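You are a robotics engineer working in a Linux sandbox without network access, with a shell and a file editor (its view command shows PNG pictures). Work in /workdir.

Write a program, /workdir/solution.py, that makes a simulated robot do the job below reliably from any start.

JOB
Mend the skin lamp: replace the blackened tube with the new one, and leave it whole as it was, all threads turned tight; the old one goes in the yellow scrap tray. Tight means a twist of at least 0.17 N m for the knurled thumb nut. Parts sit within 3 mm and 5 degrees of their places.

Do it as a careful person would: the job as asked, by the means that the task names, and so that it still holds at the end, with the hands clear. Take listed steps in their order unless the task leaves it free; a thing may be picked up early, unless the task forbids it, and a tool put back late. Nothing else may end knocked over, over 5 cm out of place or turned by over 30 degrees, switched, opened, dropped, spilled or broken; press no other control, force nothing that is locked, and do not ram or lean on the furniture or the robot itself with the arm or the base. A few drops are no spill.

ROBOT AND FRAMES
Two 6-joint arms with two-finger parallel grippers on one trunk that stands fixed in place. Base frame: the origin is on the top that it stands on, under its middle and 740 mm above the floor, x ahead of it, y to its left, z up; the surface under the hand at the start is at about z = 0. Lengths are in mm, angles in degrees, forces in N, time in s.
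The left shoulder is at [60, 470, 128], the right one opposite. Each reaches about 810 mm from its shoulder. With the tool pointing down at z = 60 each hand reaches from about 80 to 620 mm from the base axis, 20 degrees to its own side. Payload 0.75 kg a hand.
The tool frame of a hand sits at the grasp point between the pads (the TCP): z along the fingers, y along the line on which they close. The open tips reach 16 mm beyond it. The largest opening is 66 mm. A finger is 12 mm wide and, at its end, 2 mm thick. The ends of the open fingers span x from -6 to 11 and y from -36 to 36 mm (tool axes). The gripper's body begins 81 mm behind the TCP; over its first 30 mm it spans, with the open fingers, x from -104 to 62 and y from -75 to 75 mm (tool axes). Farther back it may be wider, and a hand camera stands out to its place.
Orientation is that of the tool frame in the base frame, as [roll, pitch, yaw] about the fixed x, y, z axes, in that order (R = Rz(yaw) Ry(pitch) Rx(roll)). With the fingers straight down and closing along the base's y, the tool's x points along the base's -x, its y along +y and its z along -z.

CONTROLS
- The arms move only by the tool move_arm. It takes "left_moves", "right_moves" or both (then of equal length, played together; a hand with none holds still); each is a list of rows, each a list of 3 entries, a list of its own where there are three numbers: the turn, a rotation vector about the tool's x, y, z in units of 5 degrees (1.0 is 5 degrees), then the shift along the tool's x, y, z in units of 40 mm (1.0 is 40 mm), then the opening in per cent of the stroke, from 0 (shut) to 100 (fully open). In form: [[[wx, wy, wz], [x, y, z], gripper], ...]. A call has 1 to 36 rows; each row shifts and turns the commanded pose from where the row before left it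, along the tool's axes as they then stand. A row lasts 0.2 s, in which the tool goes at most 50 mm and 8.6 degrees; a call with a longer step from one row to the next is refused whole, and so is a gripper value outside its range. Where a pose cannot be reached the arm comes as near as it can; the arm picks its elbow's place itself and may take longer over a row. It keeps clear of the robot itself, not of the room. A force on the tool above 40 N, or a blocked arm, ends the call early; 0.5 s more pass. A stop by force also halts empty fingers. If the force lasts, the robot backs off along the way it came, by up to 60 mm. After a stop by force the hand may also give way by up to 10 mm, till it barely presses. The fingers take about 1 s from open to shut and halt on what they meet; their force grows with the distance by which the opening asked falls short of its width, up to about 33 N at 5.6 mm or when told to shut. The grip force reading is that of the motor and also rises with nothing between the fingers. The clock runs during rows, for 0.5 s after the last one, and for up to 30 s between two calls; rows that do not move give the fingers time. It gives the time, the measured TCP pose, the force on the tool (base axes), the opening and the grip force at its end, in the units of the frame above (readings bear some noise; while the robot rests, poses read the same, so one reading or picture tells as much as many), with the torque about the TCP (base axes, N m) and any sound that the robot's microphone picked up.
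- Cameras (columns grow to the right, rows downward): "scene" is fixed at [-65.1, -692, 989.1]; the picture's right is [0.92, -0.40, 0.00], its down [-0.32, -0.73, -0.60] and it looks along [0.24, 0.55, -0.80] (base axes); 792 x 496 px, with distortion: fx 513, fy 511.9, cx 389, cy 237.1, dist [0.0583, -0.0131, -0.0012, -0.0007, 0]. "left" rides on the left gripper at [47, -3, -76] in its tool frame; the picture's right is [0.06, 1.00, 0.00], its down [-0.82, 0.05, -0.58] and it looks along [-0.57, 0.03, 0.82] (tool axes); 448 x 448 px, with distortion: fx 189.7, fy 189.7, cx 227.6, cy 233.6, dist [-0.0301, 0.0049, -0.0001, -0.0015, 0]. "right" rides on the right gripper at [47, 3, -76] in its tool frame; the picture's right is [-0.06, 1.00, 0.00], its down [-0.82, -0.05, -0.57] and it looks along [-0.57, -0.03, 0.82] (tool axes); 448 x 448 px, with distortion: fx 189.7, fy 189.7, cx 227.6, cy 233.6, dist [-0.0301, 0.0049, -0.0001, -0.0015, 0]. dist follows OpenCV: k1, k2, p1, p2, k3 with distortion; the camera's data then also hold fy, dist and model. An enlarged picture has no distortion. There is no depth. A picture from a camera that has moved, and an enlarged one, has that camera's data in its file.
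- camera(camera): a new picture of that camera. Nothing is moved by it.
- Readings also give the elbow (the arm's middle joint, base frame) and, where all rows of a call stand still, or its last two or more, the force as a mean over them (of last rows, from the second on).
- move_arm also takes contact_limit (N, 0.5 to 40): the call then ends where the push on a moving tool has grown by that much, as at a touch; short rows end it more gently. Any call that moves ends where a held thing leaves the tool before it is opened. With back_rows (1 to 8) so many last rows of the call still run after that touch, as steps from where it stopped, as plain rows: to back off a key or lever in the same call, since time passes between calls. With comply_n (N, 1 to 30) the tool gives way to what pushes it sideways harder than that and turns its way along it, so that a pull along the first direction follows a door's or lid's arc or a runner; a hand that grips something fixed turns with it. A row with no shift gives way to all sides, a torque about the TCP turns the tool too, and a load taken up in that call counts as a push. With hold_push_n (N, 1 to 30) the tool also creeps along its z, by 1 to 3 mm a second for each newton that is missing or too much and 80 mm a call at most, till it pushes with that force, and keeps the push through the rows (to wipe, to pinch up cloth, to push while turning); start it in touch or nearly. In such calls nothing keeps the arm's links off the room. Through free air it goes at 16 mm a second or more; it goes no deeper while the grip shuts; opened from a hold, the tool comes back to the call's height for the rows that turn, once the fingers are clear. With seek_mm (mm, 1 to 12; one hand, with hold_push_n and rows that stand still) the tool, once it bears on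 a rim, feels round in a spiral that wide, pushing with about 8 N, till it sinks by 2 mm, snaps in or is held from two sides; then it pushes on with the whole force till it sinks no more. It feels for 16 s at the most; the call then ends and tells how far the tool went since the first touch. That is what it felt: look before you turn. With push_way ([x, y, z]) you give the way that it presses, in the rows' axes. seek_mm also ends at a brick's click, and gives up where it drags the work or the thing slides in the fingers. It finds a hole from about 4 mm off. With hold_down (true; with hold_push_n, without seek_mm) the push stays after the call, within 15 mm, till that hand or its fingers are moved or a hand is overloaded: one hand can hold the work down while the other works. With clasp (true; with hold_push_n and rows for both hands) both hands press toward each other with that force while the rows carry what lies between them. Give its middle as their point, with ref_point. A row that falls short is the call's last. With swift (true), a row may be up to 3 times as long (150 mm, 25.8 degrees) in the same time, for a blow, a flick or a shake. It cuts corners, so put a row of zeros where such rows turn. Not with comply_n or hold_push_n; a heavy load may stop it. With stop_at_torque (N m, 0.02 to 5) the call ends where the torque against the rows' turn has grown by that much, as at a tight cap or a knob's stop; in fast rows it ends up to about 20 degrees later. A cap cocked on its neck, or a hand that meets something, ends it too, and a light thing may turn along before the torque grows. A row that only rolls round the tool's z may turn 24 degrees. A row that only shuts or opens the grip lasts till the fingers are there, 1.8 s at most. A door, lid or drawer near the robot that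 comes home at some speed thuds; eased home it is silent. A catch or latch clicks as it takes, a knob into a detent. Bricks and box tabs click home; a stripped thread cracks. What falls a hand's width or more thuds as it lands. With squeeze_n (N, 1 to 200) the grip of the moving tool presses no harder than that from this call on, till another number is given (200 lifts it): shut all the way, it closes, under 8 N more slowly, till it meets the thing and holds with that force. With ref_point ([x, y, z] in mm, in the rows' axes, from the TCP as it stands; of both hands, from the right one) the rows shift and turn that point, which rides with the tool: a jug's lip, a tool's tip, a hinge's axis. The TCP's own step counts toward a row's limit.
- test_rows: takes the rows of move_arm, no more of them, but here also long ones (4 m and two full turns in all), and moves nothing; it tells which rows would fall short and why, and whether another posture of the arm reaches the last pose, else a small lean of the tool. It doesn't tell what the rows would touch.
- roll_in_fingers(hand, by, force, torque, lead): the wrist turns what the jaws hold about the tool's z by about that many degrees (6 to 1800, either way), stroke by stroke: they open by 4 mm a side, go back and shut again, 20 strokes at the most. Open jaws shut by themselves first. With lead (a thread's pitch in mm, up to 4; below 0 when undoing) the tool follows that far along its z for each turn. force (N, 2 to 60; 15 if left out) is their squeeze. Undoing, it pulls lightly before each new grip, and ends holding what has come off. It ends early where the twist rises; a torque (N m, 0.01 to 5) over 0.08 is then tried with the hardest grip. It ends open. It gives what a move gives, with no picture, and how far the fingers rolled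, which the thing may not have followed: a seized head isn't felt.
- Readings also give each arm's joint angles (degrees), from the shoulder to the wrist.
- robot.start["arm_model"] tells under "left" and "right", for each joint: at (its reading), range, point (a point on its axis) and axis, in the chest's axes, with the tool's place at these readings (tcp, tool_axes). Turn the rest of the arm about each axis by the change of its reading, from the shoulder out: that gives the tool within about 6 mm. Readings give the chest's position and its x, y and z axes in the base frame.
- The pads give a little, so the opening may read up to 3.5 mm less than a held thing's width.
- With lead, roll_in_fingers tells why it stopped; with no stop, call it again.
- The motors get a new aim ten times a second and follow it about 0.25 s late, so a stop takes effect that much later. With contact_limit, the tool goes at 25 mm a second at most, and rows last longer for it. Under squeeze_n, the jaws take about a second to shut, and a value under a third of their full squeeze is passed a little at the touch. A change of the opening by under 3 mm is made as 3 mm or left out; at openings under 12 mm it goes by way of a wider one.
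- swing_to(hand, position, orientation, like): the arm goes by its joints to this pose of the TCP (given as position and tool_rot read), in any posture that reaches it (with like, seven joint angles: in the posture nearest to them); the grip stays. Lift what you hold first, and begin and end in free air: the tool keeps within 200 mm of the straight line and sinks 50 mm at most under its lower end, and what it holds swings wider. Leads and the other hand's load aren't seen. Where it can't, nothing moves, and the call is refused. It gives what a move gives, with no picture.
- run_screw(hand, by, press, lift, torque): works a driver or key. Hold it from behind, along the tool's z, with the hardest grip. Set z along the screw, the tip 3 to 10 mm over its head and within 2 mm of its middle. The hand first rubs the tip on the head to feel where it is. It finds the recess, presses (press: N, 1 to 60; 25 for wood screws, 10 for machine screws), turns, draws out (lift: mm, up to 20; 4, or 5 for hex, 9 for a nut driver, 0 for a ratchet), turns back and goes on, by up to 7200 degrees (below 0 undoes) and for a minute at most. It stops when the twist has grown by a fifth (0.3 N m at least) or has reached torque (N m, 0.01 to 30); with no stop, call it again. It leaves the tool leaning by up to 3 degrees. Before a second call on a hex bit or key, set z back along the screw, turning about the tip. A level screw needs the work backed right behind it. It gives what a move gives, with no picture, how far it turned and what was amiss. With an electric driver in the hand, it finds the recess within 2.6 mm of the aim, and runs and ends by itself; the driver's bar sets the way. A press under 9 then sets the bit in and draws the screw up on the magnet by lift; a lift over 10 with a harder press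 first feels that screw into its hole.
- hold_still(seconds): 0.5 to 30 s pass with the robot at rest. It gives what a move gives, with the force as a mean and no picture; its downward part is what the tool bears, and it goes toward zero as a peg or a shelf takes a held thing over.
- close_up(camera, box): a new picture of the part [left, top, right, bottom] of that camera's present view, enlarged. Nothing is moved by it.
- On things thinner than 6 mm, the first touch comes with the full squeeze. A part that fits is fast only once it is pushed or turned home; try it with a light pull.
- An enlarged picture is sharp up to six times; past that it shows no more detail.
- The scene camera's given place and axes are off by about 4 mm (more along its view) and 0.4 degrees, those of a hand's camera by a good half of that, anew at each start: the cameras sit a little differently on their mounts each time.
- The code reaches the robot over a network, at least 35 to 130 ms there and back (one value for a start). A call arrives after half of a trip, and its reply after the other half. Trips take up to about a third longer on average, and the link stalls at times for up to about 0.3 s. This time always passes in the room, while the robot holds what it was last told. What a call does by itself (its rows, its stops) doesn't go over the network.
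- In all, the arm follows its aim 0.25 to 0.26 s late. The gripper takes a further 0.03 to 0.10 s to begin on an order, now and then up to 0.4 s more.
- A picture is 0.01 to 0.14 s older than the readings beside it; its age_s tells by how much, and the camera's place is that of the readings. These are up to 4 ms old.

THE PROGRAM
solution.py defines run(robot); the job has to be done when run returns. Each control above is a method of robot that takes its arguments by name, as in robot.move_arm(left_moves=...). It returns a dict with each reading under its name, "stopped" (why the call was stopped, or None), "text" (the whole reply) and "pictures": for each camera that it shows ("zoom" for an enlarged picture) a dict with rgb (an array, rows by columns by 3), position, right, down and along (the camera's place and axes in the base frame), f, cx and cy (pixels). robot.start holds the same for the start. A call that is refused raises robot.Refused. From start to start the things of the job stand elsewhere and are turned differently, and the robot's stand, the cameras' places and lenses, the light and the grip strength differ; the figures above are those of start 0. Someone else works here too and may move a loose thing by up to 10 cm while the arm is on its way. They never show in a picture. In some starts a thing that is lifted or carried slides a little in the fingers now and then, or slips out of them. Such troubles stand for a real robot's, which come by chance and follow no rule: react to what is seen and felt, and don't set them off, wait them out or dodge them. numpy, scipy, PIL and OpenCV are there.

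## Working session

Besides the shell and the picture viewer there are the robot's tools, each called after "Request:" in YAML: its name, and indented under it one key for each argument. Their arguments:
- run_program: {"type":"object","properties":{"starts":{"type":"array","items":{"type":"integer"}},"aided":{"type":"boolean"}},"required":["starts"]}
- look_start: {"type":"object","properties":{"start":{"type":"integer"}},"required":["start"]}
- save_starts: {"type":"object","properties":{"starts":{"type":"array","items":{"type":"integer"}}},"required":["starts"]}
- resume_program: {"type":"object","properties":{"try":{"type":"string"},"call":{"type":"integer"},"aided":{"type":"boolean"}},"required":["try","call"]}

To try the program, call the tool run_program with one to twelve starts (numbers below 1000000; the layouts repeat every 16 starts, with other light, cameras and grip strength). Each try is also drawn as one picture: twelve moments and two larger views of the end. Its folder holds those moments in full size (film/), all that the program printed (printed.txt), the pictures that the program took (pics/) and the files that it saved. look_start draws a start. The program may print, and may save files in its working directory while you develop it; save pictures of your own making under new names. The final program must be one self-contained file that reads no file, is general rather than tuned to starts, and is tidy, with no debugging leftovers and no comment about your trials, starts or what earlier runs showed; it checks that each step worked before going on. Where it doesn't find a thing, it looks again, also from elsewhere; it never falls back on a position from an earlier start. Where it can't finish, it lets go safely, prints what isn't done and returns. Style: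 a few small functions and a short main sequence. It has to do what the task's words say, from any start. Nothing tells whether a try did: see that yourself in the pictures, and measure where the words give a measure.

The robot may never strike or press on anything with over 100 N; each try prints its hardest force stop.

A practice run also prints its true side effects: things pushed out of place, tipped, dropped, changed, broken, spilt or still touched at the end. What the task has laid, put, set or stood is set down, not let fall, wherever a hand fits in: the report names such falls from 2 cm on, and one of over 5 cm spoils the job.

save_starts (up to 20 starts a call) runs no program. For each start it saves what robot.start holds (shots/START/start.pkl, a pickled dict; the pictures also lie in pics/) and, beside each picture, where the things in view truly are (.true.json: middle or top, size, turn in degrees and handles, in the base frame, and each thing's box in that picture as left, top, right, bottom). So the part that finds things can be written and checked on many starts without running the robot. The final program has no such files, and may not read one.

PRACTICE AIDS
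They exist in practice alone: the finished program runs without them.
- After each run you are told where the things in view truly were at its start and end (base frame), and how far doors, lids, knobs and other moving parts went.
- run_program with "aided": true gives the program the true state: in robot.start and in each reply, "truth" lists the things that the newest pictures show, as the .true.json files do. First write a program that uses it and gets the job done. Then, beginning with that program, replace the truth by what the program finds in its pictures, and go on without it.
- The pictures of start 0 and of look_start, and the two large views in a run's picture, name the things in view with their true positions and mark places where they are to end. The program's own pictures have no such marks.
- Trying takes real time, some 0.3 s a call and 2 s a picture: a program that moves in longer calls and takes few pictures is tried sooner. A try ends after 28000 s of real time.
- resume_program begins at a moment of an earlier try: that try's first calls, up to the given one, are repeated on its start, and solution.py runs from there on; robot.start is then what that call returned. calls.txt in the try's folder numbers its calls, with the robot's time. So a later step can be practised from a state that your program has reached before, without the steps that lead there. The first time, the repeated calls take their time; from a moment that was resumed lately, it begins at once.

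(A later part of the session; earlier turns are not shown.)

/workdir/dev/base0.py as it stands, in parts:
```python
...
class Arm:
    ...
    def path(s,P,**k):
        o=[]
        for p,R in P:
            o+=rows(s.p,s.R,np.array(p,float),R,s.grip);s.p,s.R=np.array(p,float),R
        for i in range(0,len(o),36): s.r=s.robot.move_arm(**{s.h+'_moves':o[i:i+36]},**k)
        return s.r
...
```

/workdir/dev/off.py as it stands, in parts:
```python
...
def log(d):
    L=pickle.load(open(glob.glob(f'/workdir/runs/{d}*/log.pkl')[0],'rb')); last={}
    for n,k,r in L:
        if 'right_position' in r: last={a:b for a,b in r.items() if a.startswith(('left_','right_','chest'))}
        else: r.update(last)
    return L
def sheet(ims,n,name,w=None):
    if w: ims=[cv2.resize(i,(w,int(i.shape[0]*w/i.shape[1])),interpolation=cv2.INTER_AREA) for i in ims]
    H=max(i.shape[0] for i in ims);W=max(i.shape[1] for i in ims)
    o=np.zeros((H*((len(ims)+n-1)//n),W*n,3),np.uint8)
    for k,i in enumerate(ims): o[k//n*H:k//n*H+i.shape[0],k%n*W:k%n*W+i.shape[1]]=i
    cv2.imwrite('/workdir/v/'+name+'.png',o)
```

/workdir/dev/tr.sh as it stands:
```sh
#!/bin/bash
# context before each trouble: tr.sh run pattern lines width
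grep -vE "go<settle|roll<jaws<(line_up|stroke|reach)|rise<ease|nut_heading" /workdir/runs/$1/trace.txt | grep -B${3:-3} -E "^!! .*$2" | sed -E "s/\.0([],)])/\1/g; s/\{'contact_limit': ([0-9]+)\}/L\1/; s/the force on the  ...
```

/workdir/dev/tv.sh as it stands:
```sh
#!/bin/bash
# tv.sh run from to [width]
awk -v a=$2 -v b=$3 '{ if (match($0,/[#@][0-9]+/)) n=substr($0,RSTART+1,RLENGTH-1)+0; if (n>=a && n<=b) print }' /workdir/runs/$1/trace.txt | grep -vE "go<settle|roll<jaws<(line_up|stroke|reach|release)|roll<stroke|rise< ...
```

```bash
cd /workdir && grep -n "TROUBLE" runs/028_start102/trace.txt | cut -c1-140; dev/tv.sh 028_start102 10 75 170 | head -90
```

```text
50:!! TROUBLE ('the fingers shut to 0.0 mm instead of 24 mm',) #46
73:!! TROUBLE ("the nut isn't on its stud",) #64
102:!! TROUBLE ("the nut isn't where it was",) #81
125:!! TROUBLE ('stopped in row 13 (right hand): the force on the tool passed its limit at 44 N (the readings are from after the stop); the 
149:!! TROUBLE ("the nut isn't where it was",) #111
172:!! TROUBLE ('stopped in row 10 (right hand): the force on the tool passed its limit at 84 N (the readings are from after the stop); the 
224:!! TROUBLE ('something is in the way of the fingers',) #163
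261:!! TROUBLE ('something is in the way of the fingers',) #194
#11 r go<travel<look_down [167,-161.5,317.8] w 66.1 
 @12 lamp 300 [132.1,-139.7,-8.6,-0.7,1.2,91.5] [(479,0.85),(268,0.47)] []
#14 r go<travel<line_up [141.3,-132.9,127.5] w 66.1 
 @15 lamp 20 [137.5,-129.3,0.2,-0.2,-0.3,91.1] [(339,0.73),(195,0.42)] []
 @17 lamp 20 [136.9,-128.3,-0,0.2,0,91.1] [(316,0.71),(75,0.17)] []
 lined lamp [-1.34 0.12 -2.11 0.09 -0.33 0.71] sag -8.8 
 @18 lamp 20 [136.9,-128.6,-0,-0,-0,91.1] [(322,0.73),(70,0.16)] []
== take_off_nut [87] #18
== nut_spot [87] #18
#19 r go<travel<look_down [180,-16.7,251.5] w 66.1 
== undo_nut [87] #20
== straddle_nut [87] #20
#22 r go<travel<line_up [137.8,-39.9,96.7] w 66.1 
 @23 lamp 20 [136.5,-137.3,-0.3,0.4,0.1,91.1] [(316,0.7),(98,0.25)] []
 @27 lamp 20 [136.7,-138,-0.8,0.1,-0,91.1] [(317,0.73),(39,0.11)] []
 lined lamp [-0.49 0.39 0.25 -0.19 -0.09 -0.06] sag -9.2 
 @28 nut 3 [134.9,-50.6,45.6,-0,0.2,91.1] [(72,0.9)] []
#30 r go<lower<reach [135.7,-49.8,61.4] J 153.9 F [0.1,4.3,4] w 33.9 L6 row 10 T 
#31 r go<lower<reach [135.6,-50.1,61.4] J 153.7 F [0.5,0.8,-1.1] w 34.2 L8 row 2 T 
#32 r go<lower<reach [135.3,-51.1,61.3] J 153.7 F [-1.3,-3.4,-2.2] w 33.9 L10 row 2 T 
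 short 4.5 [ 0.31 -0.01 4.45 -0.15 0.13 0.14]
#35 r roll<jaws<grip [137.1,-51.7,61.6] J 135.6 F [0.8,-0.2,-0.1] w 23.0 
#40 r roll<jaws<grip [139.7,-51.9,61.3] J 134.6 F [0.1,-2.5,9.2] w 23.2 
#46 r roll<jaws<grip [136.3,-51.3,61.7] J 134.7 F [-0.2,0.4,2.8] w 0.0 
!! TROUBLE ('the fingers shut to 0.0 mm instead of 24 mm',) #46
#48 r go<rise<release [135.6,-54.1,88.8] w 5.9 
== take_off_nut [87] #48
== nut_spot [87] #48
#49 r go<travel<look_down [179.5,-19.2,272.5] w 66.1 
== undo_nut [87] #50
== straddle_nut [87] #50
#52 r go<travel<line_up [135.8,-49.9,96.5] w 66.1 
 @53 lamp 20 [143.8,-138.3,0.7,0.2,0.1,95.7] [(182,0.39),(61,0.15)] []
 @58 lamp 20 [144.7,-138.6,-0.8,0.3,-0.4,96] [(167,0.38),(44,0.12)] []
 @60 lamp 20 [144.2,-139.3,-0.3,0.1,-0.1,96.2] [(181,0.42),(25,0.07)] []
 @63 lamp 20 [144,-139.6,0.1,-0.1,0.1,96.1] [(174,0.4),(21,0.06)] []
 lined lamp [-0.81 -0.32 -0.32 0.17 0.01 0.35] sag -8.6 
 @64 nut 3 None [] []
!! TROUBLE ("the nut isn't on its stud",) #64
#66 r go<rise<release [134.7,-56,105.9] w 66.1 
== take_off_nut [87] #66
== nut_spot [87] #66
#67 r go<travel<look_down [172.9,-19.4,273.6] w 66.1 
== pick_nut [87] #68
== stand_up_nut [87] #68
#69 r go<travel<look_down [304.2,-734.1,297.4] w 66.1 
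#70 r go<travel<look_down [304.3,-734.2,297.3] w 66.1 
== find_nut [87] #71
== clear_hands [] #71
#72 l go<travel<stand_back [301,470.7,319.1] w 66.1 
#73 r go<travel<stand_back [301.4,-473.3,309.5] w 66.1 
== spot_nut [0.72] #73
#74 r go<travel<look_down [134,-54.3,302.9] w 66.1 
 @75 nut 170 None [] []
 @75 nut 170 None [] []
 @75 lying nut 170 None [(0,0.04),(0,0.04)] []
== spot_nut [0.72] #75
```

View /workdir/runs/028_start102/film.png

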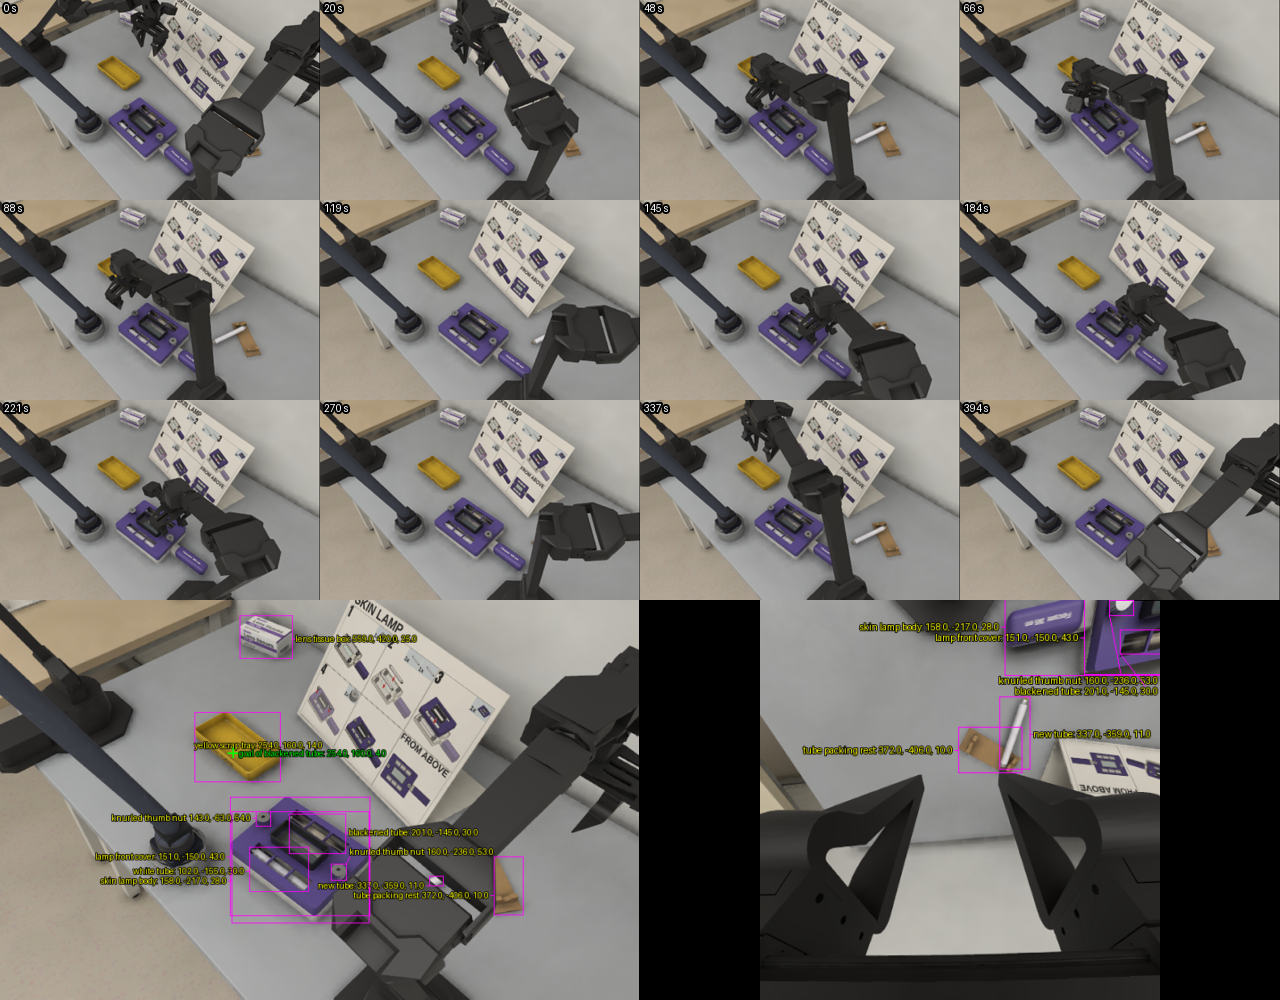

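```bash
cd /workdir && sed -n 32,50p runs/028_start102/trace.txt | cut -c1-200; cat dev/pv.py; python dev/pv.py 028_start102 3 27 28 53 63 64 75; grep -n "" runs/028_start102/calls.txt | sed -n 33,48p | cut -c1-200
```

```text
  #30 52.2 r go<lower<reach [135.7, -49.8, 61.4] J 153.9 F [0.1, 4.3, 4.0] Mz -0.04 w 33.9 {'contact_limit': 6} row 10 the force on the tool changed  
  #31 53.4 r go<lower<reach [135.6, -50.1, 61.4] J 153.7 F [0.5, 0.8, -1.1] Mz 0.06 w 34.2 {'contact_limit': 8} row 2 the force on the tool changed  
  #32 54.6 r go<lower<reach [135.3, -51.1, 61.3] J 153.7 F [-1.3, -3.4, -2.2] Mz 0.03 w 33.9 {'contact_limit': 10} row 2 the force on the tool changed  
  short 4.5 [ 0.31 -0.01  4.45 -0.15  0.13  0.14]
  #33 55.4 r roll<jaws<stroke [135.3, -51.2, 61.3] J 153.7 F [0.2, 2.2, -0.9] Mz 0.04 w 33.9   
  #34 56.2 r roll<stroke<undo_nut [136.7, -52.3, 61.3] J 135.8 F [0.3, 1.7, 1.2] Mz 0.07 w 33.9   
  #35 57.2 r roll<jaws<grip [137.1, -51.7, 61.6] J 135.6 F [0.8, -0.2, -0.1] Mz -0.01 w 23.0   
  #36 59.2 r roll<stroke<undo_nut [138.6, -49.6, 61.2] J 106.1 F [1.8, 1.1, 8.2] Mz -0.14 w 22.7 {'hold_push_n': 10}  
  #37 59.9 r go<rise<ease [138.6, -49.6, 61.2] J 105.9 F [0.4, -2.1, 2.6] Mz -0.1 w 22.7   
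  #38 60.9 r roll<jaws<stroke [138.4, -49.6, 61.3] J 105.4 F [1.3, 1.2, 3.5] Mz -0.03 w 33.9   
  #39 61.9 r roll<stroke<undo_nut [143.4, -52.2, 61.3] J 133.5 F [2.5, -1.6, 8.7] Mz 0.13 w 34.2   
  #40 62.9 r roll<jaws<grip [139.7, -51.9, 61.3] J 134.6 F [0.1, -2.5, 9.2] Mz 0.13 w 23.2   
  #41 65.8 r roll<stroke<undo_nut [136.6, -50.5, 61.6] J -134.0 F [0.8, 0.5, 13.6] Mz -0.1 w 19.6   
  #42 66.6 r go<rise<ease [136.6, -50.6, 61.6] J -134.5 F [-0.1, -1.1, 7.6] Mz -0.08 w 19.6   
  #43 67.4 r go<rise<ease [136.6, -50.8, 61.6] J -134.9 F [-0.2, -4.7, -0.2] Mz 0.0 w 19.6   
  #44 69.2 r roll<jaws<stroke [136.8, -50.9, 61.6] J -134.9 F [-0.2, -3.1, 1.0] Mz -0.03 w 33.6   
  #45 72.2 r roll<stroke<undo_nut [136.7, -51.0, 62.1] J 134.2 F [-2.3, -6.7, 0.4] Mz 0.03 w 33.6   
  #46 73.4 r roll<jaws<grip [136.3, -51.3, 61.7] J 134.7 F [-0.2, 0.4, 2.8] Mz 0.05 w 0.0   
!! TROUBLE ('the fingers shut to 0.0 mm instead of 24 mm',) #46
import sys; sys.path.insert(0,'/workdir/dev')
from off import *
L=log(sys.argv[1])
if len(sys.argv)==2: print([(i,n[:2],k['camera'][0]) for i,(n,k,r) in enumerate(L) if 'camera' in k])
else:
    ims=[]
    for i in map(int,sys.argv[3:]):
        im=list(L[i][2]['pictures'].values())[0]['rgb'][:,:,::-1]; im=(255*(im/255.)**.75).astype(np.uint8).copy(); cv2.putText(im,str(i),(5,20),0,.7,(0,0,255),2); ims.append(im)
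    sheet(ims,int(sys.argv[2]),'a')
33:33 55.4 s move_arm
34:34 56.2 s move_arm
35:35 57.2 s move_arm
36:36 59.2 s move_arm
37:37 59.9 s move_arm
38:38 60.9 s move_arm
39:39 61.9 s move_arm
40:40 62.9 s move_arm
41:41 65.8 s move_arm
42:42 66.6 s move_arm
43:43 67.4 s move_arm
44:44 69.2 s move_arm
45:45 72.2 s move_arm
46:46 73.4 s move_arm
47:47 74.3 s move_arm
48:48 76.7 s move_arm
```

View /workdir/v/a.png

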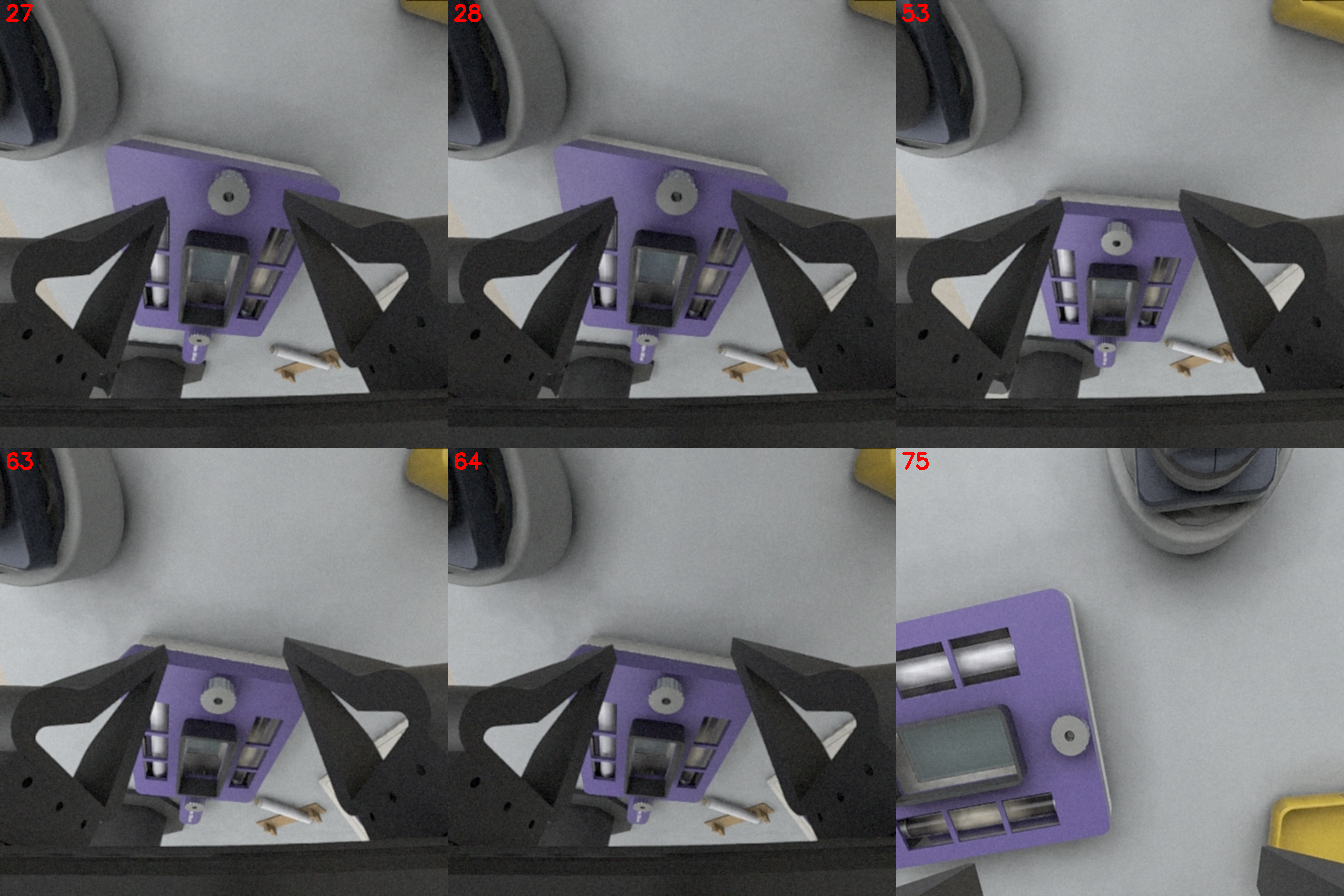

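```bash
cd /workdir && for r in runs/028_start1*; do echo $r $(grep -m2 "lined lamp" $r/trace.txt | tail -1 | sed -E 's/.*tilt/tilt/; s/held.*//') $(grep -m1 "short" $r/trace.txt) $(grep -m1 -A12 "short" $r/trace.txt | grep hold_push | sed -E 's/.*undo_nut//; s/Mz.*//'); done; sed -n 1,31p runs/028_start102/trace.txt | cut -c1-190
```

```text
runs/028_start100 tilt [ 0.32 -0.24 0. ] sag -1.1 short -0.7 [ 0.59 -0.78 -0.73 0.02 0.1 -0.17] [136.5, -45.0, 63.6] J 105.7 F [-0.7, -4.5, 8.8]
runs/028_start101 tilt [-0.96 -1. 0. ] sag 1.9 short -1.8 [ 0.28 -0.98 -1.76 0.19 0.06 -0. ] [136.9, -47.4, 65.9] J 105.4 F [-0.5, -3.7, 11.3]
runs/028_start102 tilt [-0.73 -0.67 0. ] sag -9.2 short 4.5 [ 0.31 -0.01 4.45 -0.15 0.13 0.14] [138.6, -49.6, 61.2] J 106.1 F [1.8, 1.1, 8.2]
runs/028_start103 tilt [-2.19 2.25 0. ] sag 5.1 short 1.7 [-0.13 0.78 1.74 0.03 0.05 0.04] [126.7, -36.2, 69.4] J 105.4 F [-0.4, -0.1, 11.4]
runs/028_start104 tilt [0.75 1.51 0. ] sag 2.4 short 1.2 [ 1.36 -0.63 1.19 -0.01 0.23 0.01] [131.6, -37.3, 67.0] J 105.1 F [0.0, -0.1, 11.2]
runs/028_start105 tilt [1.61 0.45 0. ] sag -3.1 short -0.6 [ 0.95 -0.67 -0.6 -0.07 0.14 -0.03] [136.0, -41.8, 61.4] J 105.5 F [0.3, -2.8, 13.6]
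runs/028_start106 tilt [-3.24 -1.66 0. ] sag -0.8 short -1.2 [ 1.29 -0.18 -1.23 0.06 -0.02 -0.17] [137.0, -53.6, 63.2] J 105.0 F [1.7, 0.0, 16.3]
runs/028_start107 tilt [-1.9 -2.74 0. ] sag 2.2 short 0.8 [ 0.26 0.08 0.77 0.02 -0.06 0.17] [139.6, -52.6, 67.0] J 105.4 F [-0.8, -3.7, 9.7]
runs/028_start108 tilt [0.44 0.73 0. ] sag 3.4 short 0.2 [-0.5 0.24 0.2 0.11 0.03 -0.08] [131.9, -39.3, 66.9] J 105.3 F [-0.1, -3.4, 9.6]
runs/028_start109 tilt [1.63 1.72 0. ] sag -2.6 short 2.0 [ 1.34 1.27 1.99 0.15 -0.06 -0.16] [131.2, -35.2, 61.4] J 105.2 F [-0.8, -7.4, 11.1]
runs/028_start110 tilt [-2.1 -1.14 0. ] sag 0.1 short 1.4 [0.81 0.96 1.4 0.04 0.13 0.09] [137.1, -48.5, 65.3] J 105.5 F [-1.2, -4.0, 11.3]
runs/028_start111 tilt [-0.59 2.08 0. ] sag 1.0 short 0.2 [ 1.22 -0.46 0.18 -0.05 0.06 0.01] [129.2, -38.3, 65.6] J 106.1 F [1.3, 1.0, 11.4]
== survey [] #0
  #1 7.0 l go<travel<stand_back [301.6, 472.3, 318.6] J -1.2 F [7.5, -0.3, 4.1] Mz 0.02 w 66.1   
  #2 8.2 l roll<jaws<calibrate [301.5, 472.3, 318.7] J -1.3 F [8.3, -0.8, 4.5] Mz 0.02 w 40.0   
  #4 9.5 l roll<jaws<calibrate [301.4, 472.3, 318.7] J -1.3 F [7.7, -0.2, 4.3] Mz 0.05 w 66.1   
  #6 11.8 r go<travel<stand_back [302.1, -468.0, 319.3] J 0.5 F [8.7, 1.2, 4.6] Mz 0.01 w 66.1   
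  #7 12.9 r roll<jaws<calibrate [301.5, -468.1, 318.7] J 0.5 F [8.6, 1.1, 5.8] Mz -0.03 w 40.0   
  #9 15.1 r roll<jaws<calibrate [301.5, -468.1, 318.7] J 0.5 F [0.3, -0.5, 1.1] Mz -0.02 w 66.1   
  #11 19.7 r go<travel<look_down [167.0, -161.5, 317.8] J 70.9 F [-2.4, -9.9, -8.1] Mz 0.06 w 66.1   
  @12 lamp 300 [132.1, -139.7, -8.6, -0.7, 1.2, 91.5] [(479, 0.85), (268, 0.47)] []
  #13 21.1 r roll<jaws<line_up [167.0, -161.5, 317.8] J 70.9 F [-2.1, -8.5, -9.1] Mz 0.07 w 66.1   
  #14 26.9 r go<travel<line_up [141.3, -132.9, 127.5] J -15.1 F [0.3, 0.8, 5.0] Mz -0.01 w 66.1   
  @15 lamp 20 [137.5, -129.3, 0.2, -0.2, -0.3, 91.1] [(339, 0.73), (195, 0.42)] []
  #16 29.2 r go<settle<line_up [135.6, -128.5, 119.1] J -14.6 F [-0.2, 1.3, 4.7] Mz 0.06 w 66.1   
  @17 lamp 20 [136.9, -128.3, -0.0, 0.2, 0.0, 91.1] [(316, 0.71), (75, 0.17)] []
  lined lamp [-1.34  0.12 -2.11  0.09 -0.33  0.71] tilt [-0.59 -1.06  0.  ] sag -8.8 held [0.0, 0.0, 0.0, 0.0, 0.0, 0.0]
  @18 lamp 20 [136.9, -128.6, -0.0, -0.0, -0.0, 91.1] [(322, 0.73), (70, 0.16)] []
== take_off_nut [87] #18
== nut_spot [87] #18
  #19 35.6 r go<travel<look_down [180.0, -16.7, 251.5] J 75.0 F [-3.8, -16.1, -8.0] Mz 0.0 w 66.1   
== undo_nut [87] #20
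== straddle_nut [87] #20
  #21 36.5 r roll<jaws<line_up [180.0, -16.7, 251.5] J 75.0 F [-5.7, -17.1, -7.0] Mz 0.0 w 66.1   
  #22 41.5 r go<travel<line_up [137.8, -39.9, 96.7] J 154.6 F [0.9, 2.1, 4.4] Mz 0.02 w 66.1   
  @23 lamp 20 [136.5, -137.3, -0.3, 0.4, 0.1, 91.1] [(316, 0.7), (98, 0.25)] []
  #24 43.8 r go<settle<line_up [132.6, -50.5, 79.0] J 154.7 F [-0.2, 4.1, 3.4] Mz 0.03 w 66.1   
  #25 45.7 r go<settle<line_up [136.3, -49.0, 84.0] J 153.8 F [-0.5, -0.3, 3.6] Mz 0.01 w 66.1   
  #26 47.7 r go<settle<line_up [134.5, -50.7, 81.1] J 154.4 F [0.0, 2.8, 3.4] Mz 0.01 w 66.1   
  @27 lamp 20 [136.7, -138.0, -0.8, 0.1, -0.0, 91.1] [(317, 0.73), (39, 0.11)] []
  lined lamp [-0.49  0.39  0.25 -0.19 -0.09 -0.06] tilt [-0.73 -0.67  0.  ] sag -9.2 held [0.0, 0.0, 0.0, 0.0, 0.0, 0.0]
  @28 nut 3 [134.9, -50.6, 45.6, -0.0, 0.2, 91.1] [(72, 0.9)] []
  #29 49.5 r roll<jaws<reach [134.5, -50.8, 80.6] J 154.1 F [-0.4, -1.3, 2.7] Mz 0.04 w 33.9   
```

```bash
cd /workdir && dev/tv.sh 028_start102 75 165 170 | head -100
```

```text
 @75 nut 170 None [] []
 @75 nut 170 None [] []
 @75 lying nut 170 None [(0,0.04),(0,0.04)] []
== spot_nut [0.72] #75
#76 r go<travel<look_down [169.8,-156.3,309.2] w 66.1 
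 @77 nut 170 [157,-268.8,47.4,-0,0.1,90] [(72,0.9)] []
 @77 nut 170 [161.3,-284.3,3.4,-0.1,-0,90] [(40,0.5)] []
#78 l go<travel<stand_back [301,470.3,319.1] w 66.1 
#80 r go<travel<line_up [163.2,-276.6,98] w 66.1 
 @81 nut 20 None [] []
 @81 nut 60 None [(22,0.28)] []
!! TROUBLE ("the nut isn't where it was",) #81
#84 r go<rise<release [161.4,-281.2,131.4] w 66.1 
== take_off_nut [87] #84
== nut_spot [87] #84
#85 r go<travel<look_down [175.7,-13.2,266.1] w 66.1 
== pick_nut [87] #86
== stand_up_nut [87] #86
#87 r go<travel<look_down [295.6,-714.9,299.1] w 66.1 
#88 r go<travel<look_down [296.5,-740.2,299.2] w 66.1 
== find_nut [87] #89
== clear_hands [] #89
#90 l go<travel<stand_back [299.5,470.4,320.1] w 66.1 
#91 r go<travel<stand_back [304.5,-472.5,307.7] w 66.1 
== spot_nut [0.72] #91
#92 r go<travel<look_down [158.3,-283.7,308.7] w 66.1 
 @93 nut 170 [152.2,-268.4,46.4,-0,-0,90] [(79,0.99)] []
 @93 nut 170 [157.1,-266.9,3.3,0,-0,90] [(36,0.45)] []
#94 l go<travel<stand_back [299.2,469.5,320.7] w 66.1 
!! TROUBLE ('stopped in row 13 (right hand): the force on the tool passed its limit at 44 N (the readings are from after the stop); the commanded pose is now the measured
#98 r go<rise<release [168.1,-255.9,94.1] w 66.1 
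== take_off_nut [87] #98
== nut_spot [87] #98
#99 r go<travel<look_down [175.7,-15.6,266.1] w 66.1 
== pick_nut [87] #100
== stand_up_nut [87] #100
#101 r go<travel<look_down [296.8,-716.1,295.9] w 66.1 
#102 r go<travel<look_down [299.7,-740.8,295.7] w 66.1 
== find_nut [87] #103
== clear_hands [] #103
#104 l go<travel<stand_back [299.2,469.8,320.6] w 66.1 
#105 r go<travel<stand_back [300.4,-470.1,308] w 66.1 
== spot_nut [0.72] #105
#106 r go<travel<look_down [154.4,-270.2,309.9] w 66.1 
 @107 nut 170 [155,-253.2,47.1,-0,-0.1,90] [(78,0.97)] []
 @107 nut 170 [160.9,-251.7,3.1,0,-0.1,90] [(38,0.5)] []
#108 l go<travel<stand_back [299.5,470.3,320.3] w 66.1 
#110 r go<travel<line_up [164.9,-240.8,97.5] w 66.1 
 @111 nut 20 None [] []
 @111 nut 60 None [(19,0.24)] []
!! TROUBLE ("the nut isn't where it was",) #111
#114 r go<rise<release [163.7,-242.5,128.7] w 66.1 
== take_off_nut [87] #114
== nut_spot [87] #114
#115 r go<travel<look_down [173.9,-17,269.4] w 66.1 
== pick_nut [87] #116
== stand_up_nut [87] #116
#117 r go<travel<look_down [296.9,-712,294.4] w 66.1 
#118 r go<travel<look_down [301.7,-734.4,295.7] w 66.1 
== find_nut [87] #119
== clear_hands [] #119
#120 l go<travel<stand_back [299.9,470.6,319.8] w 66.1 
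#121 r go<travel<stand_back [300.3,-474.3,310.4] w 66.1 
== spot_nut [0.72] #121
#122 r go<travel<look_down [159.3,-255.4,308.1] w 66.1 
 @123 nut 170 [155.6,-253.3,46.3,0,-0.1,90] [(79,0.99)] []
 @123 nut 170 [160.9,-253.4,3.3,0,-0.1,90] [(40,0.5)] []
#124 l go<travel<stand_back [300.8,469.9,318.8] w 66.1 
!! TROUBLE ('stopped in row 10 (right hand): the force on the tool passed its limit at 84 N (the readings are from after the stop); the commanded pose is now the measured
#128 r go<rise<release [164.2,-242.2,113.9] w 66.1 
== take_off_nut [87] #128
== nut_spot [87] #128
#129 r go<travel<look_down [174.6,-15.8,267.9] w 66.1 
== pick_nut [87] #130
== stand_up_nut [87] #130
#131 r go<travel<look_down [295.9,-713.3,298.6] w 66.1 
#132 r go<travel<look_down [299.1,-737.9,299.3] w 66.1 
== find_nut [87] #133
== clear_hands [] #133
#134 l go<travel<stand_back [300.8,469.9,318.8] w 66.1 
#135 r go<travel<stand_back [302.8,-471.5,309] w 66.1 
== spot_nut [0.72] #135
#136 r go<travel<look_down [156.2,-255.7,305] w 66.1 
 @137 nut 170 None [(77,0.96)] []
 @137 nut 170 None [(16,0.46)] []
 @137 lying nut 170 None [(0,0.65),(0,0.56)] []
== spot_nut [0.72] #137
#138 r go<travel<look_down [176.7,-158.4,310.9] w 66.1 
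 @139 nut 170 [144,-67.3,45.9,-0.2,-0,90] [(75,0.94),(72,0.9)] []
#140 l go<travel<stand_back [300.1,469.3,320] w 66.1 
#142 r go<travel<line_up [140,-61.2,98.8] w 66.1 
 @143 nut 20 [147.7,-56.8,45.6,-0.1,0,90] [(71,0.89)] []
 @146 nut 20 [148,-56.8,45.6,-0.4,-0.1,90] [(68,0.85)] []
 lined nut [-0.06 0.13 -0.97 0.04 -0.22 -0.1 ] sag -8.6 
#147 r roll<jaws<is_upside_down [148.1,-54.3,78.4] J -12.3 F [-0.1,2.1,2.6] w 19.3 
#148 r go<lower<is_upside_down [148.4,-53.4,78.2] J -12.5 F [0.4,3.2,1.6] w 19.3 L6 row 4 T 
#149 r go<lower<is_upside_down [148.5,-53.3,78.1] J -12.8 F [0.7,3.4,4.7] w 19.3 L8 row 4 T 
#150 r go<lower<is_upside_down [148.5,-53.4,78.1] J -12.7 F [1,3,3.5] w 19.3 L10 row 4 T 
 short 15.1 [ 0.54 0.23 15.13 0.23 0.18 0.1 ]
#151 r roll<jaws<is_upside_down [148.2,-55.4,78.1] J -12.2 F [-0.8,-5.4,-1.8] w 0.0 
```

```bash
cd /workdir && dev/tr.sh 028_start107 "force" 14 170 | head -60
```

```text
 #414 735.0 r roll<tighten_nut<attempt [134.5,-45.5,66.6] J 123.5 F [2,5.9,2.3] w 23.0 {'ref_point': [3,0,0]} 
 #415 735.7 r roll<tighten_nut<attempt [134.4,-45.6,66.6] J 127.1 F [2.2,10.1,5] w 23.0 {'ref_point': [3,0,0]} 
 #416 736.5 r roll<tighten_nut<attempt [134.4,-45.8,66.3] J 130.9 F [2.7,9.9,4.4] w 23.0 {'ref_point': [3,0,0]} 
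 #417 737.4 r roll<jaws<release [133.9,-47.4,64.8] J 133.3 F [1.5,6.1,1.9] w 35.1 
 #418 739.8 r go<rise<release [133.5,-51.9,93.6] J 133.6 F [0.3,1.3,-6.5] w 35.1 
== run_down_nut [-87] #418
== put_on_nut [-87] #418
== pick_nut [-87] #418
 #420 747.1 r go<travel<line_up [215.5,-290.1,106.8] J -44.4 F [5.2,7.2,-1.5] w 66.1 
 @421 nut 20 [214,-297.4,-2.3,-0,0,90] [(63,0.79)] []
 @426 nut 20 None [] []
 @426 nut 60 [173.5,-347.5,-0.3,0.1,0.3,90] [(80,1)] []
 #427 758.7 r go<travel<line_up [176.2,-343.1,99.7] J -45.7 F [4.9,5.6,0] w 66.1 
 @428 nut 20 [175.8,-348.6,-0.5,0.1,0.4,90] [(72,0.9)] []
!! TROUBLE ('stopped in row 6 (right hand): the force on the tool passed its limit at 42 N (the readings are from after the stop); the commanded pose is now the measured 
 #431 763.5 r roll<jaws<release [173.3,-346.8,51.3] J -47.1 F [1.6,-0.7,3.1] w 65.9 
 #432 766.3 r go<rise<release [171.6,-348.1,97.9] J -46.6 F [0.8,1.2,-7.4] w 66.1 
== run_down_nut [-87] #432
== put_on_nut [-87] #432
== pick_nut [-87] #432
!! TROUBLE ('stopped in row 7 (right hand): the force on the tool passed its limit at 40 N (the readings are from after the stop); the commanded pose is now the measured 
 #436 772.3 r roll<jaws<release [174.7,-345.4,51.4] J -47.3 F [1.2,-0.7,3.2] w 65.9 
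 #437 775.1 r go<rise<release [172.8,-347.5,98.1] J -46.6 F [0.3,0.3,-6] w 66.1 
== run_down_nut [-87] #437
== put_on_nut [-87] #437
== pick_nut [-87] #437
!! TROUBLE ('stopped in row 7 (right hand): the force on the tool passed its limit at 42 N (the readings are from after the stop); the commanded pose is now the measured 
```

```bash
cd /workdir && grep -n "TROUBLE\|== run_down\|== tighten" runs/028_start100/trace.txt | cut -c1-100; dev/tv.sh 028_start100 385 520 175 | grep -v "rise<put_on\|stand_back" | head -120
```

```text
346:== run_down_nut [87] #292
359:!! TROUBLE ("the nut isn't where it was",) #300
362:== run_down_nut [87] #302
478:!! TROUBLE ("the nut doesn't go onto its stud",) #386
480:== run_down_nut [87] #387
564:!! TROUBLE ("the nut doesn't go onto its stud",) #447
566:== run_down_nut [87] #448
665:== tighten_nut [87] #530
711:== run_down_nut [-87] #572
786:== tighten_nut [-87] #634
#385 r go<lower<put_on_nut [129.3,-48.6,69.5] J 152.8 F [-0.9,-2.5,-0.5] w 23.0 L10 row 4 T 
 short 3.8 [ 0.3 -0.83 3.78 -0.33 0.19 0.01]
!! TROUBLE ("the nut doesn't go onto its stud",) #386
#387 r go<rise<back_off [127.7,-52,114.4] w 23.0 
== run_down_nut [87] #387
== put_on_nut [87] #387
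== pick_nut [87] #387
#388 r go<travel<set_down [256.6,0.2,126.4] w 23.0 
#389 r go<travel<set_down [270.1,6.2,115.4] w 23.0 
#390 r go<set_down<pick_nut [269.6,4,45.7] J -97.0 F [1,0.8,3.9] w 23.0 
#391 r go<lower<set_down [268.6,4.9,14.7] J -96.6 F [-0.5,-1.7,0.2] w 23.0 L6 row 15 T 
 short -0.6 [ 1.12 -0.16 -0.61 0.09 0.02 0. ]
#393 r go<rise<release [266.8,1.6,84.9] w 34.7 
 @398 nut 20 [271.3,4.3,0.4,0.2,-0,165] [(80,1)] []
 lined nut [-0.51 0.11 -0.82 0.1 -0.05 -0.3 ] sag -1.2 
#400 r go<lower<reach [269.9,5.1,14.6] J -98.6 F [0.7,1,1.3] w 33.9 L6 row 15 T 
 short -1.6 [ 1.49 0.01 -1.62 0.16 0.14 -0.2 ]
#401 r roll<jaws<grip [268.9,2.2,14.9] J -98.6 F [-3.3,-7.5,0.4] w 23.0 
#402 r go<travel<line_up [152.3,-39.1,87.6] w 23.0 
#403 r go<travel<line_up [133,-45.1,88.3] w 23.0 
 @404 nut 10 [132.6,-43.8,73.9,1.2,0,-74] [(62,0.98)] []
 @404 lamp 20 [126.3,-131.6,-0,0,-0.1,89.4] [(186,0.75),(22,0.1)] []
 @409 nut 10 [127,-44.5,59.6,0.5,0.3,-73.8] [(62,0.98)] []
 @409 lamp 20 [126.3,-132,-0.1,0.1,0.1,89.3] [(177,0.78),(27,0.11)] []
 @413 nut 10 [127.6,-44.9,60.2,0.2,-0.1,-74] [(61,0.97)] []
 @413 lamp 20 [126.2,-131.8,0.1,0,0.1,89.3] [(176,0.77),(33,0.13)] []
 lined lamp [ 0.17 -0.13 0.93 -0.19 -0.05 0.05] sag -0.9 held [1.1,-0.2,16.3,-0.7,0.5,179.8]
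#414 r go<lower<put_on_nut [128.2,-46,70] J 155.4 F [1.2,4.9,3.2] w 23.0 L6 row 5 T 
#415 r go<lower<put_on_nut [128.2,-46,70] J 155.2 F [1.5,5.2,3.7] w 23.0 L8 row 4 T 
#416 r go<lower<put_on_nut [128.2,-46,70.1] J 155.3 F [0.6,2.7,3.5] w 23.0 L10 row 4 T 
 short 3.7 [ 0.37 0.07 3.73 -0.19 -0.05 0.15]
 @420 nut 10 [127.5,-44.6,61.8,0.1,-0,-73.9] [(62,0.98)] []
 @420 lamp 20 [126.3,-132,-0.2,-0,0,89.3] [(177,0.77),(24,0.09)] []
 lined lamp [ 0.08 0.37 2.95 -0.06 -0.03 0.09] sag -1.1 held [1,-0.2,16.3,-1,0.5,179.8]
#421 r go<lower<put_on_nut [127.9,-46,70.1] J 155.2 F [-0.8,-2.9,-0.2] w 23.0 L6 row 6 T 
#422 r go<lower<put_on_nut [127.9,-46,70] J 155.1 F [-0.3,-1.1,-0.5] w 23.0 L8 row 4 T 
#423 r go<lower<put_on_nut [127.9,-46.4,70] J 155.1 F [0.1,-3.8,-0.4] w 23.0 L10 row 4 T 
 short 3.8 [ 0.08 -0.13 3.85 -0.18 0.03 0.2 ]
 @427 nut 10 [127.3,-43.8,59.9,0.3,-0.2,-74] [(61,0.97)] []
 @427 lamp 20 [126.4,-132.3,-0.1,-0.2,-0.1,89.3] [(175,0.77),(25,0.1)] []
 lined lamp [ 0.12 0.18 0.85 -0.16 0.23 -0.06] sag -1.4 held [1,-0.2,16.3,-1.3,0.6,179.8]
#428 r go<lower<put_on_nut [127.8,-45.2,70] J 155.2 F [-1.7,-2.8,-0.7] w 23.0 L6 row 5 T 
#429 r go<lower<put_on_nut [127.7,-45.3,70] J 155.0 F [-0.3,-0.8,0.9] w 23.0 L8 row 4 T 
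#430 r go<lower<put_on_nut [127.8,-44.9,69.9] J 155.0 F [-0.1,-3,-1.5] w 23.0 L10 row 5 T 
 short 4.1 [0.12 0.48 4.05 0.03 0.29 0.04]
 @435 nut 10 [126.4,-44.8,60.4,0.3,-0.1,-73.9] [(62,0.98)] []
 @435 lamp 20 [126.3,-132.1,0.1,0,-0,89.3] [(175,0.77),(23,0.09)] []
 lined lamp [ 0.06 0.4 0.37 -0.31 0.04 0.08] sag -1.3 held [1,-0.2,16.3,-1.6,0.6,179.8]
#436 r go<lower<put_on_nut [127,-45.6,69.8] J 155.2 F [-0.2,-3.6,-1] w 23.0 L6 row 5 T 
#437 r go<lower<put_on_nut [127,-45.6,69.8] J 155.2 F [-0.5,-2,0.4] w 23.0 L8 row 3 T 
#438 r go<lower<put_on_nut [126.9,-45.9,69.8] J 155.2 F [-1.1,-4,0] w 23.0 L10 row 3 T 
 short 3.9 [ 0.06 1.1 3.87 -0.12 0.1 0.18]
 @443 nut 10 [128.4,-45.2,59.5,0.3,0.2,-74.1] [(62,0.98)] []
 @443 lamp 20 [126.3,-131.9,0,0.1,0.1,89.2] [(174,0.76),(24,0.09)] []
 lined lamp [-0. -0.04 -0.45 -0.33 -0.41 -0.03] sag -1.2 held [0.9,-0.2,16.3,-1.8,0.6,179.8]
#444 r go<lower<put_on_nut [129.1,-46.4,69.8] J 154.6 F [-1,-3.9,0] w 23.0 L6 row 5 T 
#445 r go<lower<put_on_nut [129.1,-46.5,69.8] J 154.5 F [-0.9,-1.9,1] w 23.0 L8 row 3 T 
#446 r go<lower<put_on_nut [129.1,-46.5,69.7] J 154.5 F [0.4,3.8,3.6] w 23.0 L10 row 4 T 
 short 3.6 [ 0.3 0.36 3.65 -0.01 0.3 0.09]
!! TROUBLE ("the nut doesn't go onto its stud",) #447
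#448 r go<rise<back_off [129.1,-50.3,114.1] w 23.0 
== run_down_nut [87] #448
== put_on_nut [87] #448
== pick_nut [87] #448
#449 r go<travel<set_down [257,0.5,126.4] w 23.0 
#450 r go<travel<set_down [269.9,7.1,116.1] w 23.0 
#451 r go<set_down<pick_nut [270.9,4.4,44.4] J -97.4 F [-0.4,1.1,2.1] w 23.0 
#452 r go<lower<set_down [270.4,2.9,16.3] J -97.2 F [-5.1,-11.9,-1] w 23.0 L6 row 15 T 
 short 1.5 [ 0.48 -1.78 1.49 -0.41 0.19 -0.13]
#454 r go<rise<release [269.7,1.5,83.7] w 34.7 
#456 r go<travel<line_up [270.9,7.3,102.1] w 65.9 
 @457 nut 20 [272.5,3.4,-0.5,-0,0,90] [(55,0.69)] []
 @460 nut 20 [272.6,4,-3.3,-0.1,0.1,90] [(43,0.54)] []
 lined nut [-0.36 -0.27 3.7 0.12 0.21 0.1 ] sag -1.2 
#462 r go<lower<reach [273.5,6.6,14.6] J -24.3 F [-0.1,0.3,0.5] w 33.9 L6 row 14 T 
#463 r go<lower<reach [272.5,3.9,15.1] J -24.4 F [-4.3,-9.7,-1.2] w 33.9 L8 row 3 T 
#464 r go<lower<reach [273.8,6.9,15.1] J -23.8 F [-0.1,-0.7,1.4] w 33.9 L10 row 5 T 
 short 2.6 [ 1.14 -0.17 2.6 0.02 0.21 -0.3 ]
#465 r roll<jaws<grip [274.3,8.1,14.8] J -23.8 F [0.4,0,-0.2] w 22.6 
#466 r go<travel<line_up [129.7,-49.6,88.4] w 22.6 
 @467 nut 10 [128.2,-44.5,73.9,1.1,-0.3,-73.8] [(60,1)] []
 @467 lamp 20 [126.9,-131.6,-0,-0,-0.2,89.4] [(172,0.72),(23,0.09)] []
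 @471 nut 10 [127.9,-44.9,58.3,0.1,-0.1,-74] [(59,0.98)] []
 @471 lamp 20 [126.4,-131.9,0.2,0,0.1,89.3] [(179,0.77),(27,0.11)] []
 lined lamp [ 0.28 0.33 -0.56 -0.2 -0.13 -0.07] sag -1.0 held [5.6,0.1,15.7,-0.2,0.1,179.7]
#472 r go<lower<put_on_nut [129.5,-49.8,70.3] J 155.1 F [-0.1,-3.2,-0.8] w 22.6 L6 row 4 T 
#473 r go<lower<put_on_nut [129.7,-50.9,69.8] J 154.6 F [-0.3,4.4,1.4] w 22.6 L8 row 5 T 
#474 r go<lower<put_on_nut [129.8,-51.2,69.7] J 154.8 F [-0.6,-1.3,-2] w 22.6 L10 row 5 T 
 short 4.0 [ 0.78 -0.77 4.04 -0.18 0.18 0.13]
 @478 nut 10 [127.8,-45.1,60.3,-0.1,-0.2,-74.1] [(59,0.98)] []
 @478 lamp 20 [126.6,-131.7,-0.1,0,0,89.2] [(178,0.77),(27,0.11)] []
 lined lamp [ 0.01 -0.24 1.75 0.06 0.16 0.03] sag -1.1 held [5.5,0,15.7,-0.5,0.1,179.7]
#479 r go<lower<put_on_nut [128.7,-51.4,69.5] J 154.9 F [-0.5,-4.2,-0.8] w 22.6 L6 row 5 T 
#480 r go<lower<put_on_nut [129.2,-50.4,65.3] J 155.3 F [0.2,3.4,2.5] w 22.6 L8 row 6 T 
 short -0.2 [-0.09 -0.24 -0.25 0.06 0.16 -0.27]
#482 r go<rise<release [128.5,-53.4,96.1] w 33.9 
== straddle_nut [87] #482
 @487 lamp 20 [126.8,-131,-0.2,0.1,0,89.1] [(311,0.74),(37,0.1)] []
 @491 lamp 20 [126.7,-130.9,-0.1,-0,-0.1,89.2] [(318,0.76),(33,0.09)] []
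 lined lamp [-0.37 -0.39 0.26 -0.02 -0.01 0.22] sag -1.4 
 @492 nut 3 [127.4,-44.9,50.7,0.1,-0.2,89.2] [(70,0.88)] []
#494 r go<lower<reach [127.7,-44.1,66.8] J 155.3 F [0.2,1.2,3.8] w 33.9 L6 
#495 r go<lower<reach [127.7,-44.3,63.7] J 155.3 F [-0.8,-1.2,2.9] w 33.9 L8 
 short -0.9 [-0.17 -0.49 -0.94 -0.2 0.26 -0.18]
#498 r roll<jaws<grip [127.9,-45,62.6] J -135.0 F [-1.7,-6.9,0.7] w 22.6 
#503 r roll<jaws<grip [128.2,-44.7,61.6] J -134.5 F [-0.9,-0.6,0] w 23.8 
#507 r roll<jaws<grip [127.7,-45.6,61.2] J -134.5 F [0.9,-0.9,0.1] w 22.6 
#511 r roll<jaws<grip [127.8,-46.8,61] J -134.9 F [-1,-5.9,0.1] w 23.8 
#515 r roll<jaws<grip [127.6,-47.1,60.9] J -134.7 F [-1.6,-6.7,-0.1] w 23.0 
#519 r roll<jaws<grip [129,-47.5,61.3] J -134.6 F [-0.5,-5.1,0.3] w 23.8 
```

```bash
cd /workdir && for r in runs/028_start1*; do echo $r $(awk '/== put_on_nut/{p=1} /== straddle/{if(p)printf "| "; p=0} p&&/lower<put_on_nut/{q=1} q&&/short/{printf "%s ", $2; q=0}' $r/trace.txt); done; cat dev/off.py | head -40; python - <<'E'
import sys; sys.path.insert(0,'/workdir/dev')
from off import *
L=log('028_start100')
ims=[]
for i in (291,404,413,467,478,491):
    while 'camera' not in L[i][1]: i+=1
    im=list(L[i][2]['pictures'].values())[0]['rgb'][:,:,::-1]; im=(255*(im/255.)**.75).astype(np.uint8)
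    if len(ims): im=cv2.resize(im[150:262,170:282],None,fx=4,fy=4,interpolation=cv2.INTER_CUBIC)
    im=im.copy(); cv2.putText(im,str(i),(5,20),0,.7,(0,0,255),2); ims.append(im)
sheet(ims,3,'a')
E
```

```text
runs/028_start100 3.4 3.1 4.0 3.4 3.8 3.7 3.8 4.1 3.9 3.6 4.0 -0.2 | -0.8 |
runs/028_start101 1.2 | -0.6 |
runs/028_start102
runs/028_start103 -0.6 | -0.5 |
runs/028_start104 -1.9 | 1.9 |
runs/028_start105 4.7 4.6 4.6 -0.6 | -0.1 |
runs/028_start106 -0.6 | -0.0 |
runs/028_start107 -0.5 | -0.6 |
runs/028_start108 3.4 -0.9 | -0.6 |
runs/028_start109 -0.8 | -0.7 |
runs/028_start110 -0.7 | -0.8 |
runs/028_start111 3.9 4.0 3.8 0.4 | -0.5 |
import numpy as np, cv2, json, pickle, glob
from scipy.spatial.transform import Rotation as Rot
np.set_printoptions(precision=2,suppress=True,linewidth=180)
def loadpic(n):
    d=json.load(open(n.replace('.png','.json'))); d={k:(np.array(v) if isinstance(v,list) else v) for k,v in d.items()}; d['rgb']=cv2.imread(n)[:,:,::-1].copy(); return d
def proj(p,X):
    R=np.array([p['right'],p['down'],p['along']]); c=(np.asarray(X,float)-p['position'])@R.T
    x=c[...,0]/c[...,2]; y=c[...,1]/c[...,2]
    if 'dist' in p:
        k1,k2,p1,p2,k3=p['dist']; r=x*x+y*y; s=1+k1*r+k2*r*r+k3*r**3
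        x,y=x*s+2*p1*x*y+p2*(r+2*x*x), y*s+p1*(r+2*y*y)+2*p2*x*y
    return np.stack([x*p['f']+p['cx'],y*p.get('fy',p['f'])+p['cy']],-1)
def ortho(p,x0,x1,y0,y1,z,s=4,grid=10):
    # columns: y ; rows: x
    ys=np.arange(y0,y1,1/s); xs=np.arange(x0,x1,1/s)
    Y,X=np.meshgrid(ys,xs); uv=proj(p,np.stack([X,Y,np.full_like(X,z)],-1)).astype(np.float32)
    im=cv2.remap(p['rgb'][:,:,::-1].copy(),uv[...,0],uv[...,1],cv2.INTER_LINEAR)
    return im
def log(d):
    L=pickle.load(open(glob.glob(f'/workdir/runs/{d}*/log.pkl')[0],'rb')); last={}
    for n,k,r in L:
        if 'right_position' in r: last={a:b for a,b in r.items() if a.startswith(('left_','right_','chest'))}
        else: r.update(last)
    return L
def sheet(ims,n,name,w=None):
    if w: ims=[cv2.resize(i,(w,int(i.shape[0]*w/i.shape[1])),interpolation=cv2.INTER_AREA) for i in ims]
    H=max(i.shape[0] for i in ims);W=max(i.shape[1] for i in ims)
    o=np.zeros((H*((len(ims)+n-1)//n),W*n,3),np.uint8)
    for k,i in enumerate(ims): o[k//n*H:k//n*H+i.shape[0],k%n*W:k%n*W+i.shape[1]]=i
    cv2.imwrite('/workdir/v/'+name+'.png',o)
```

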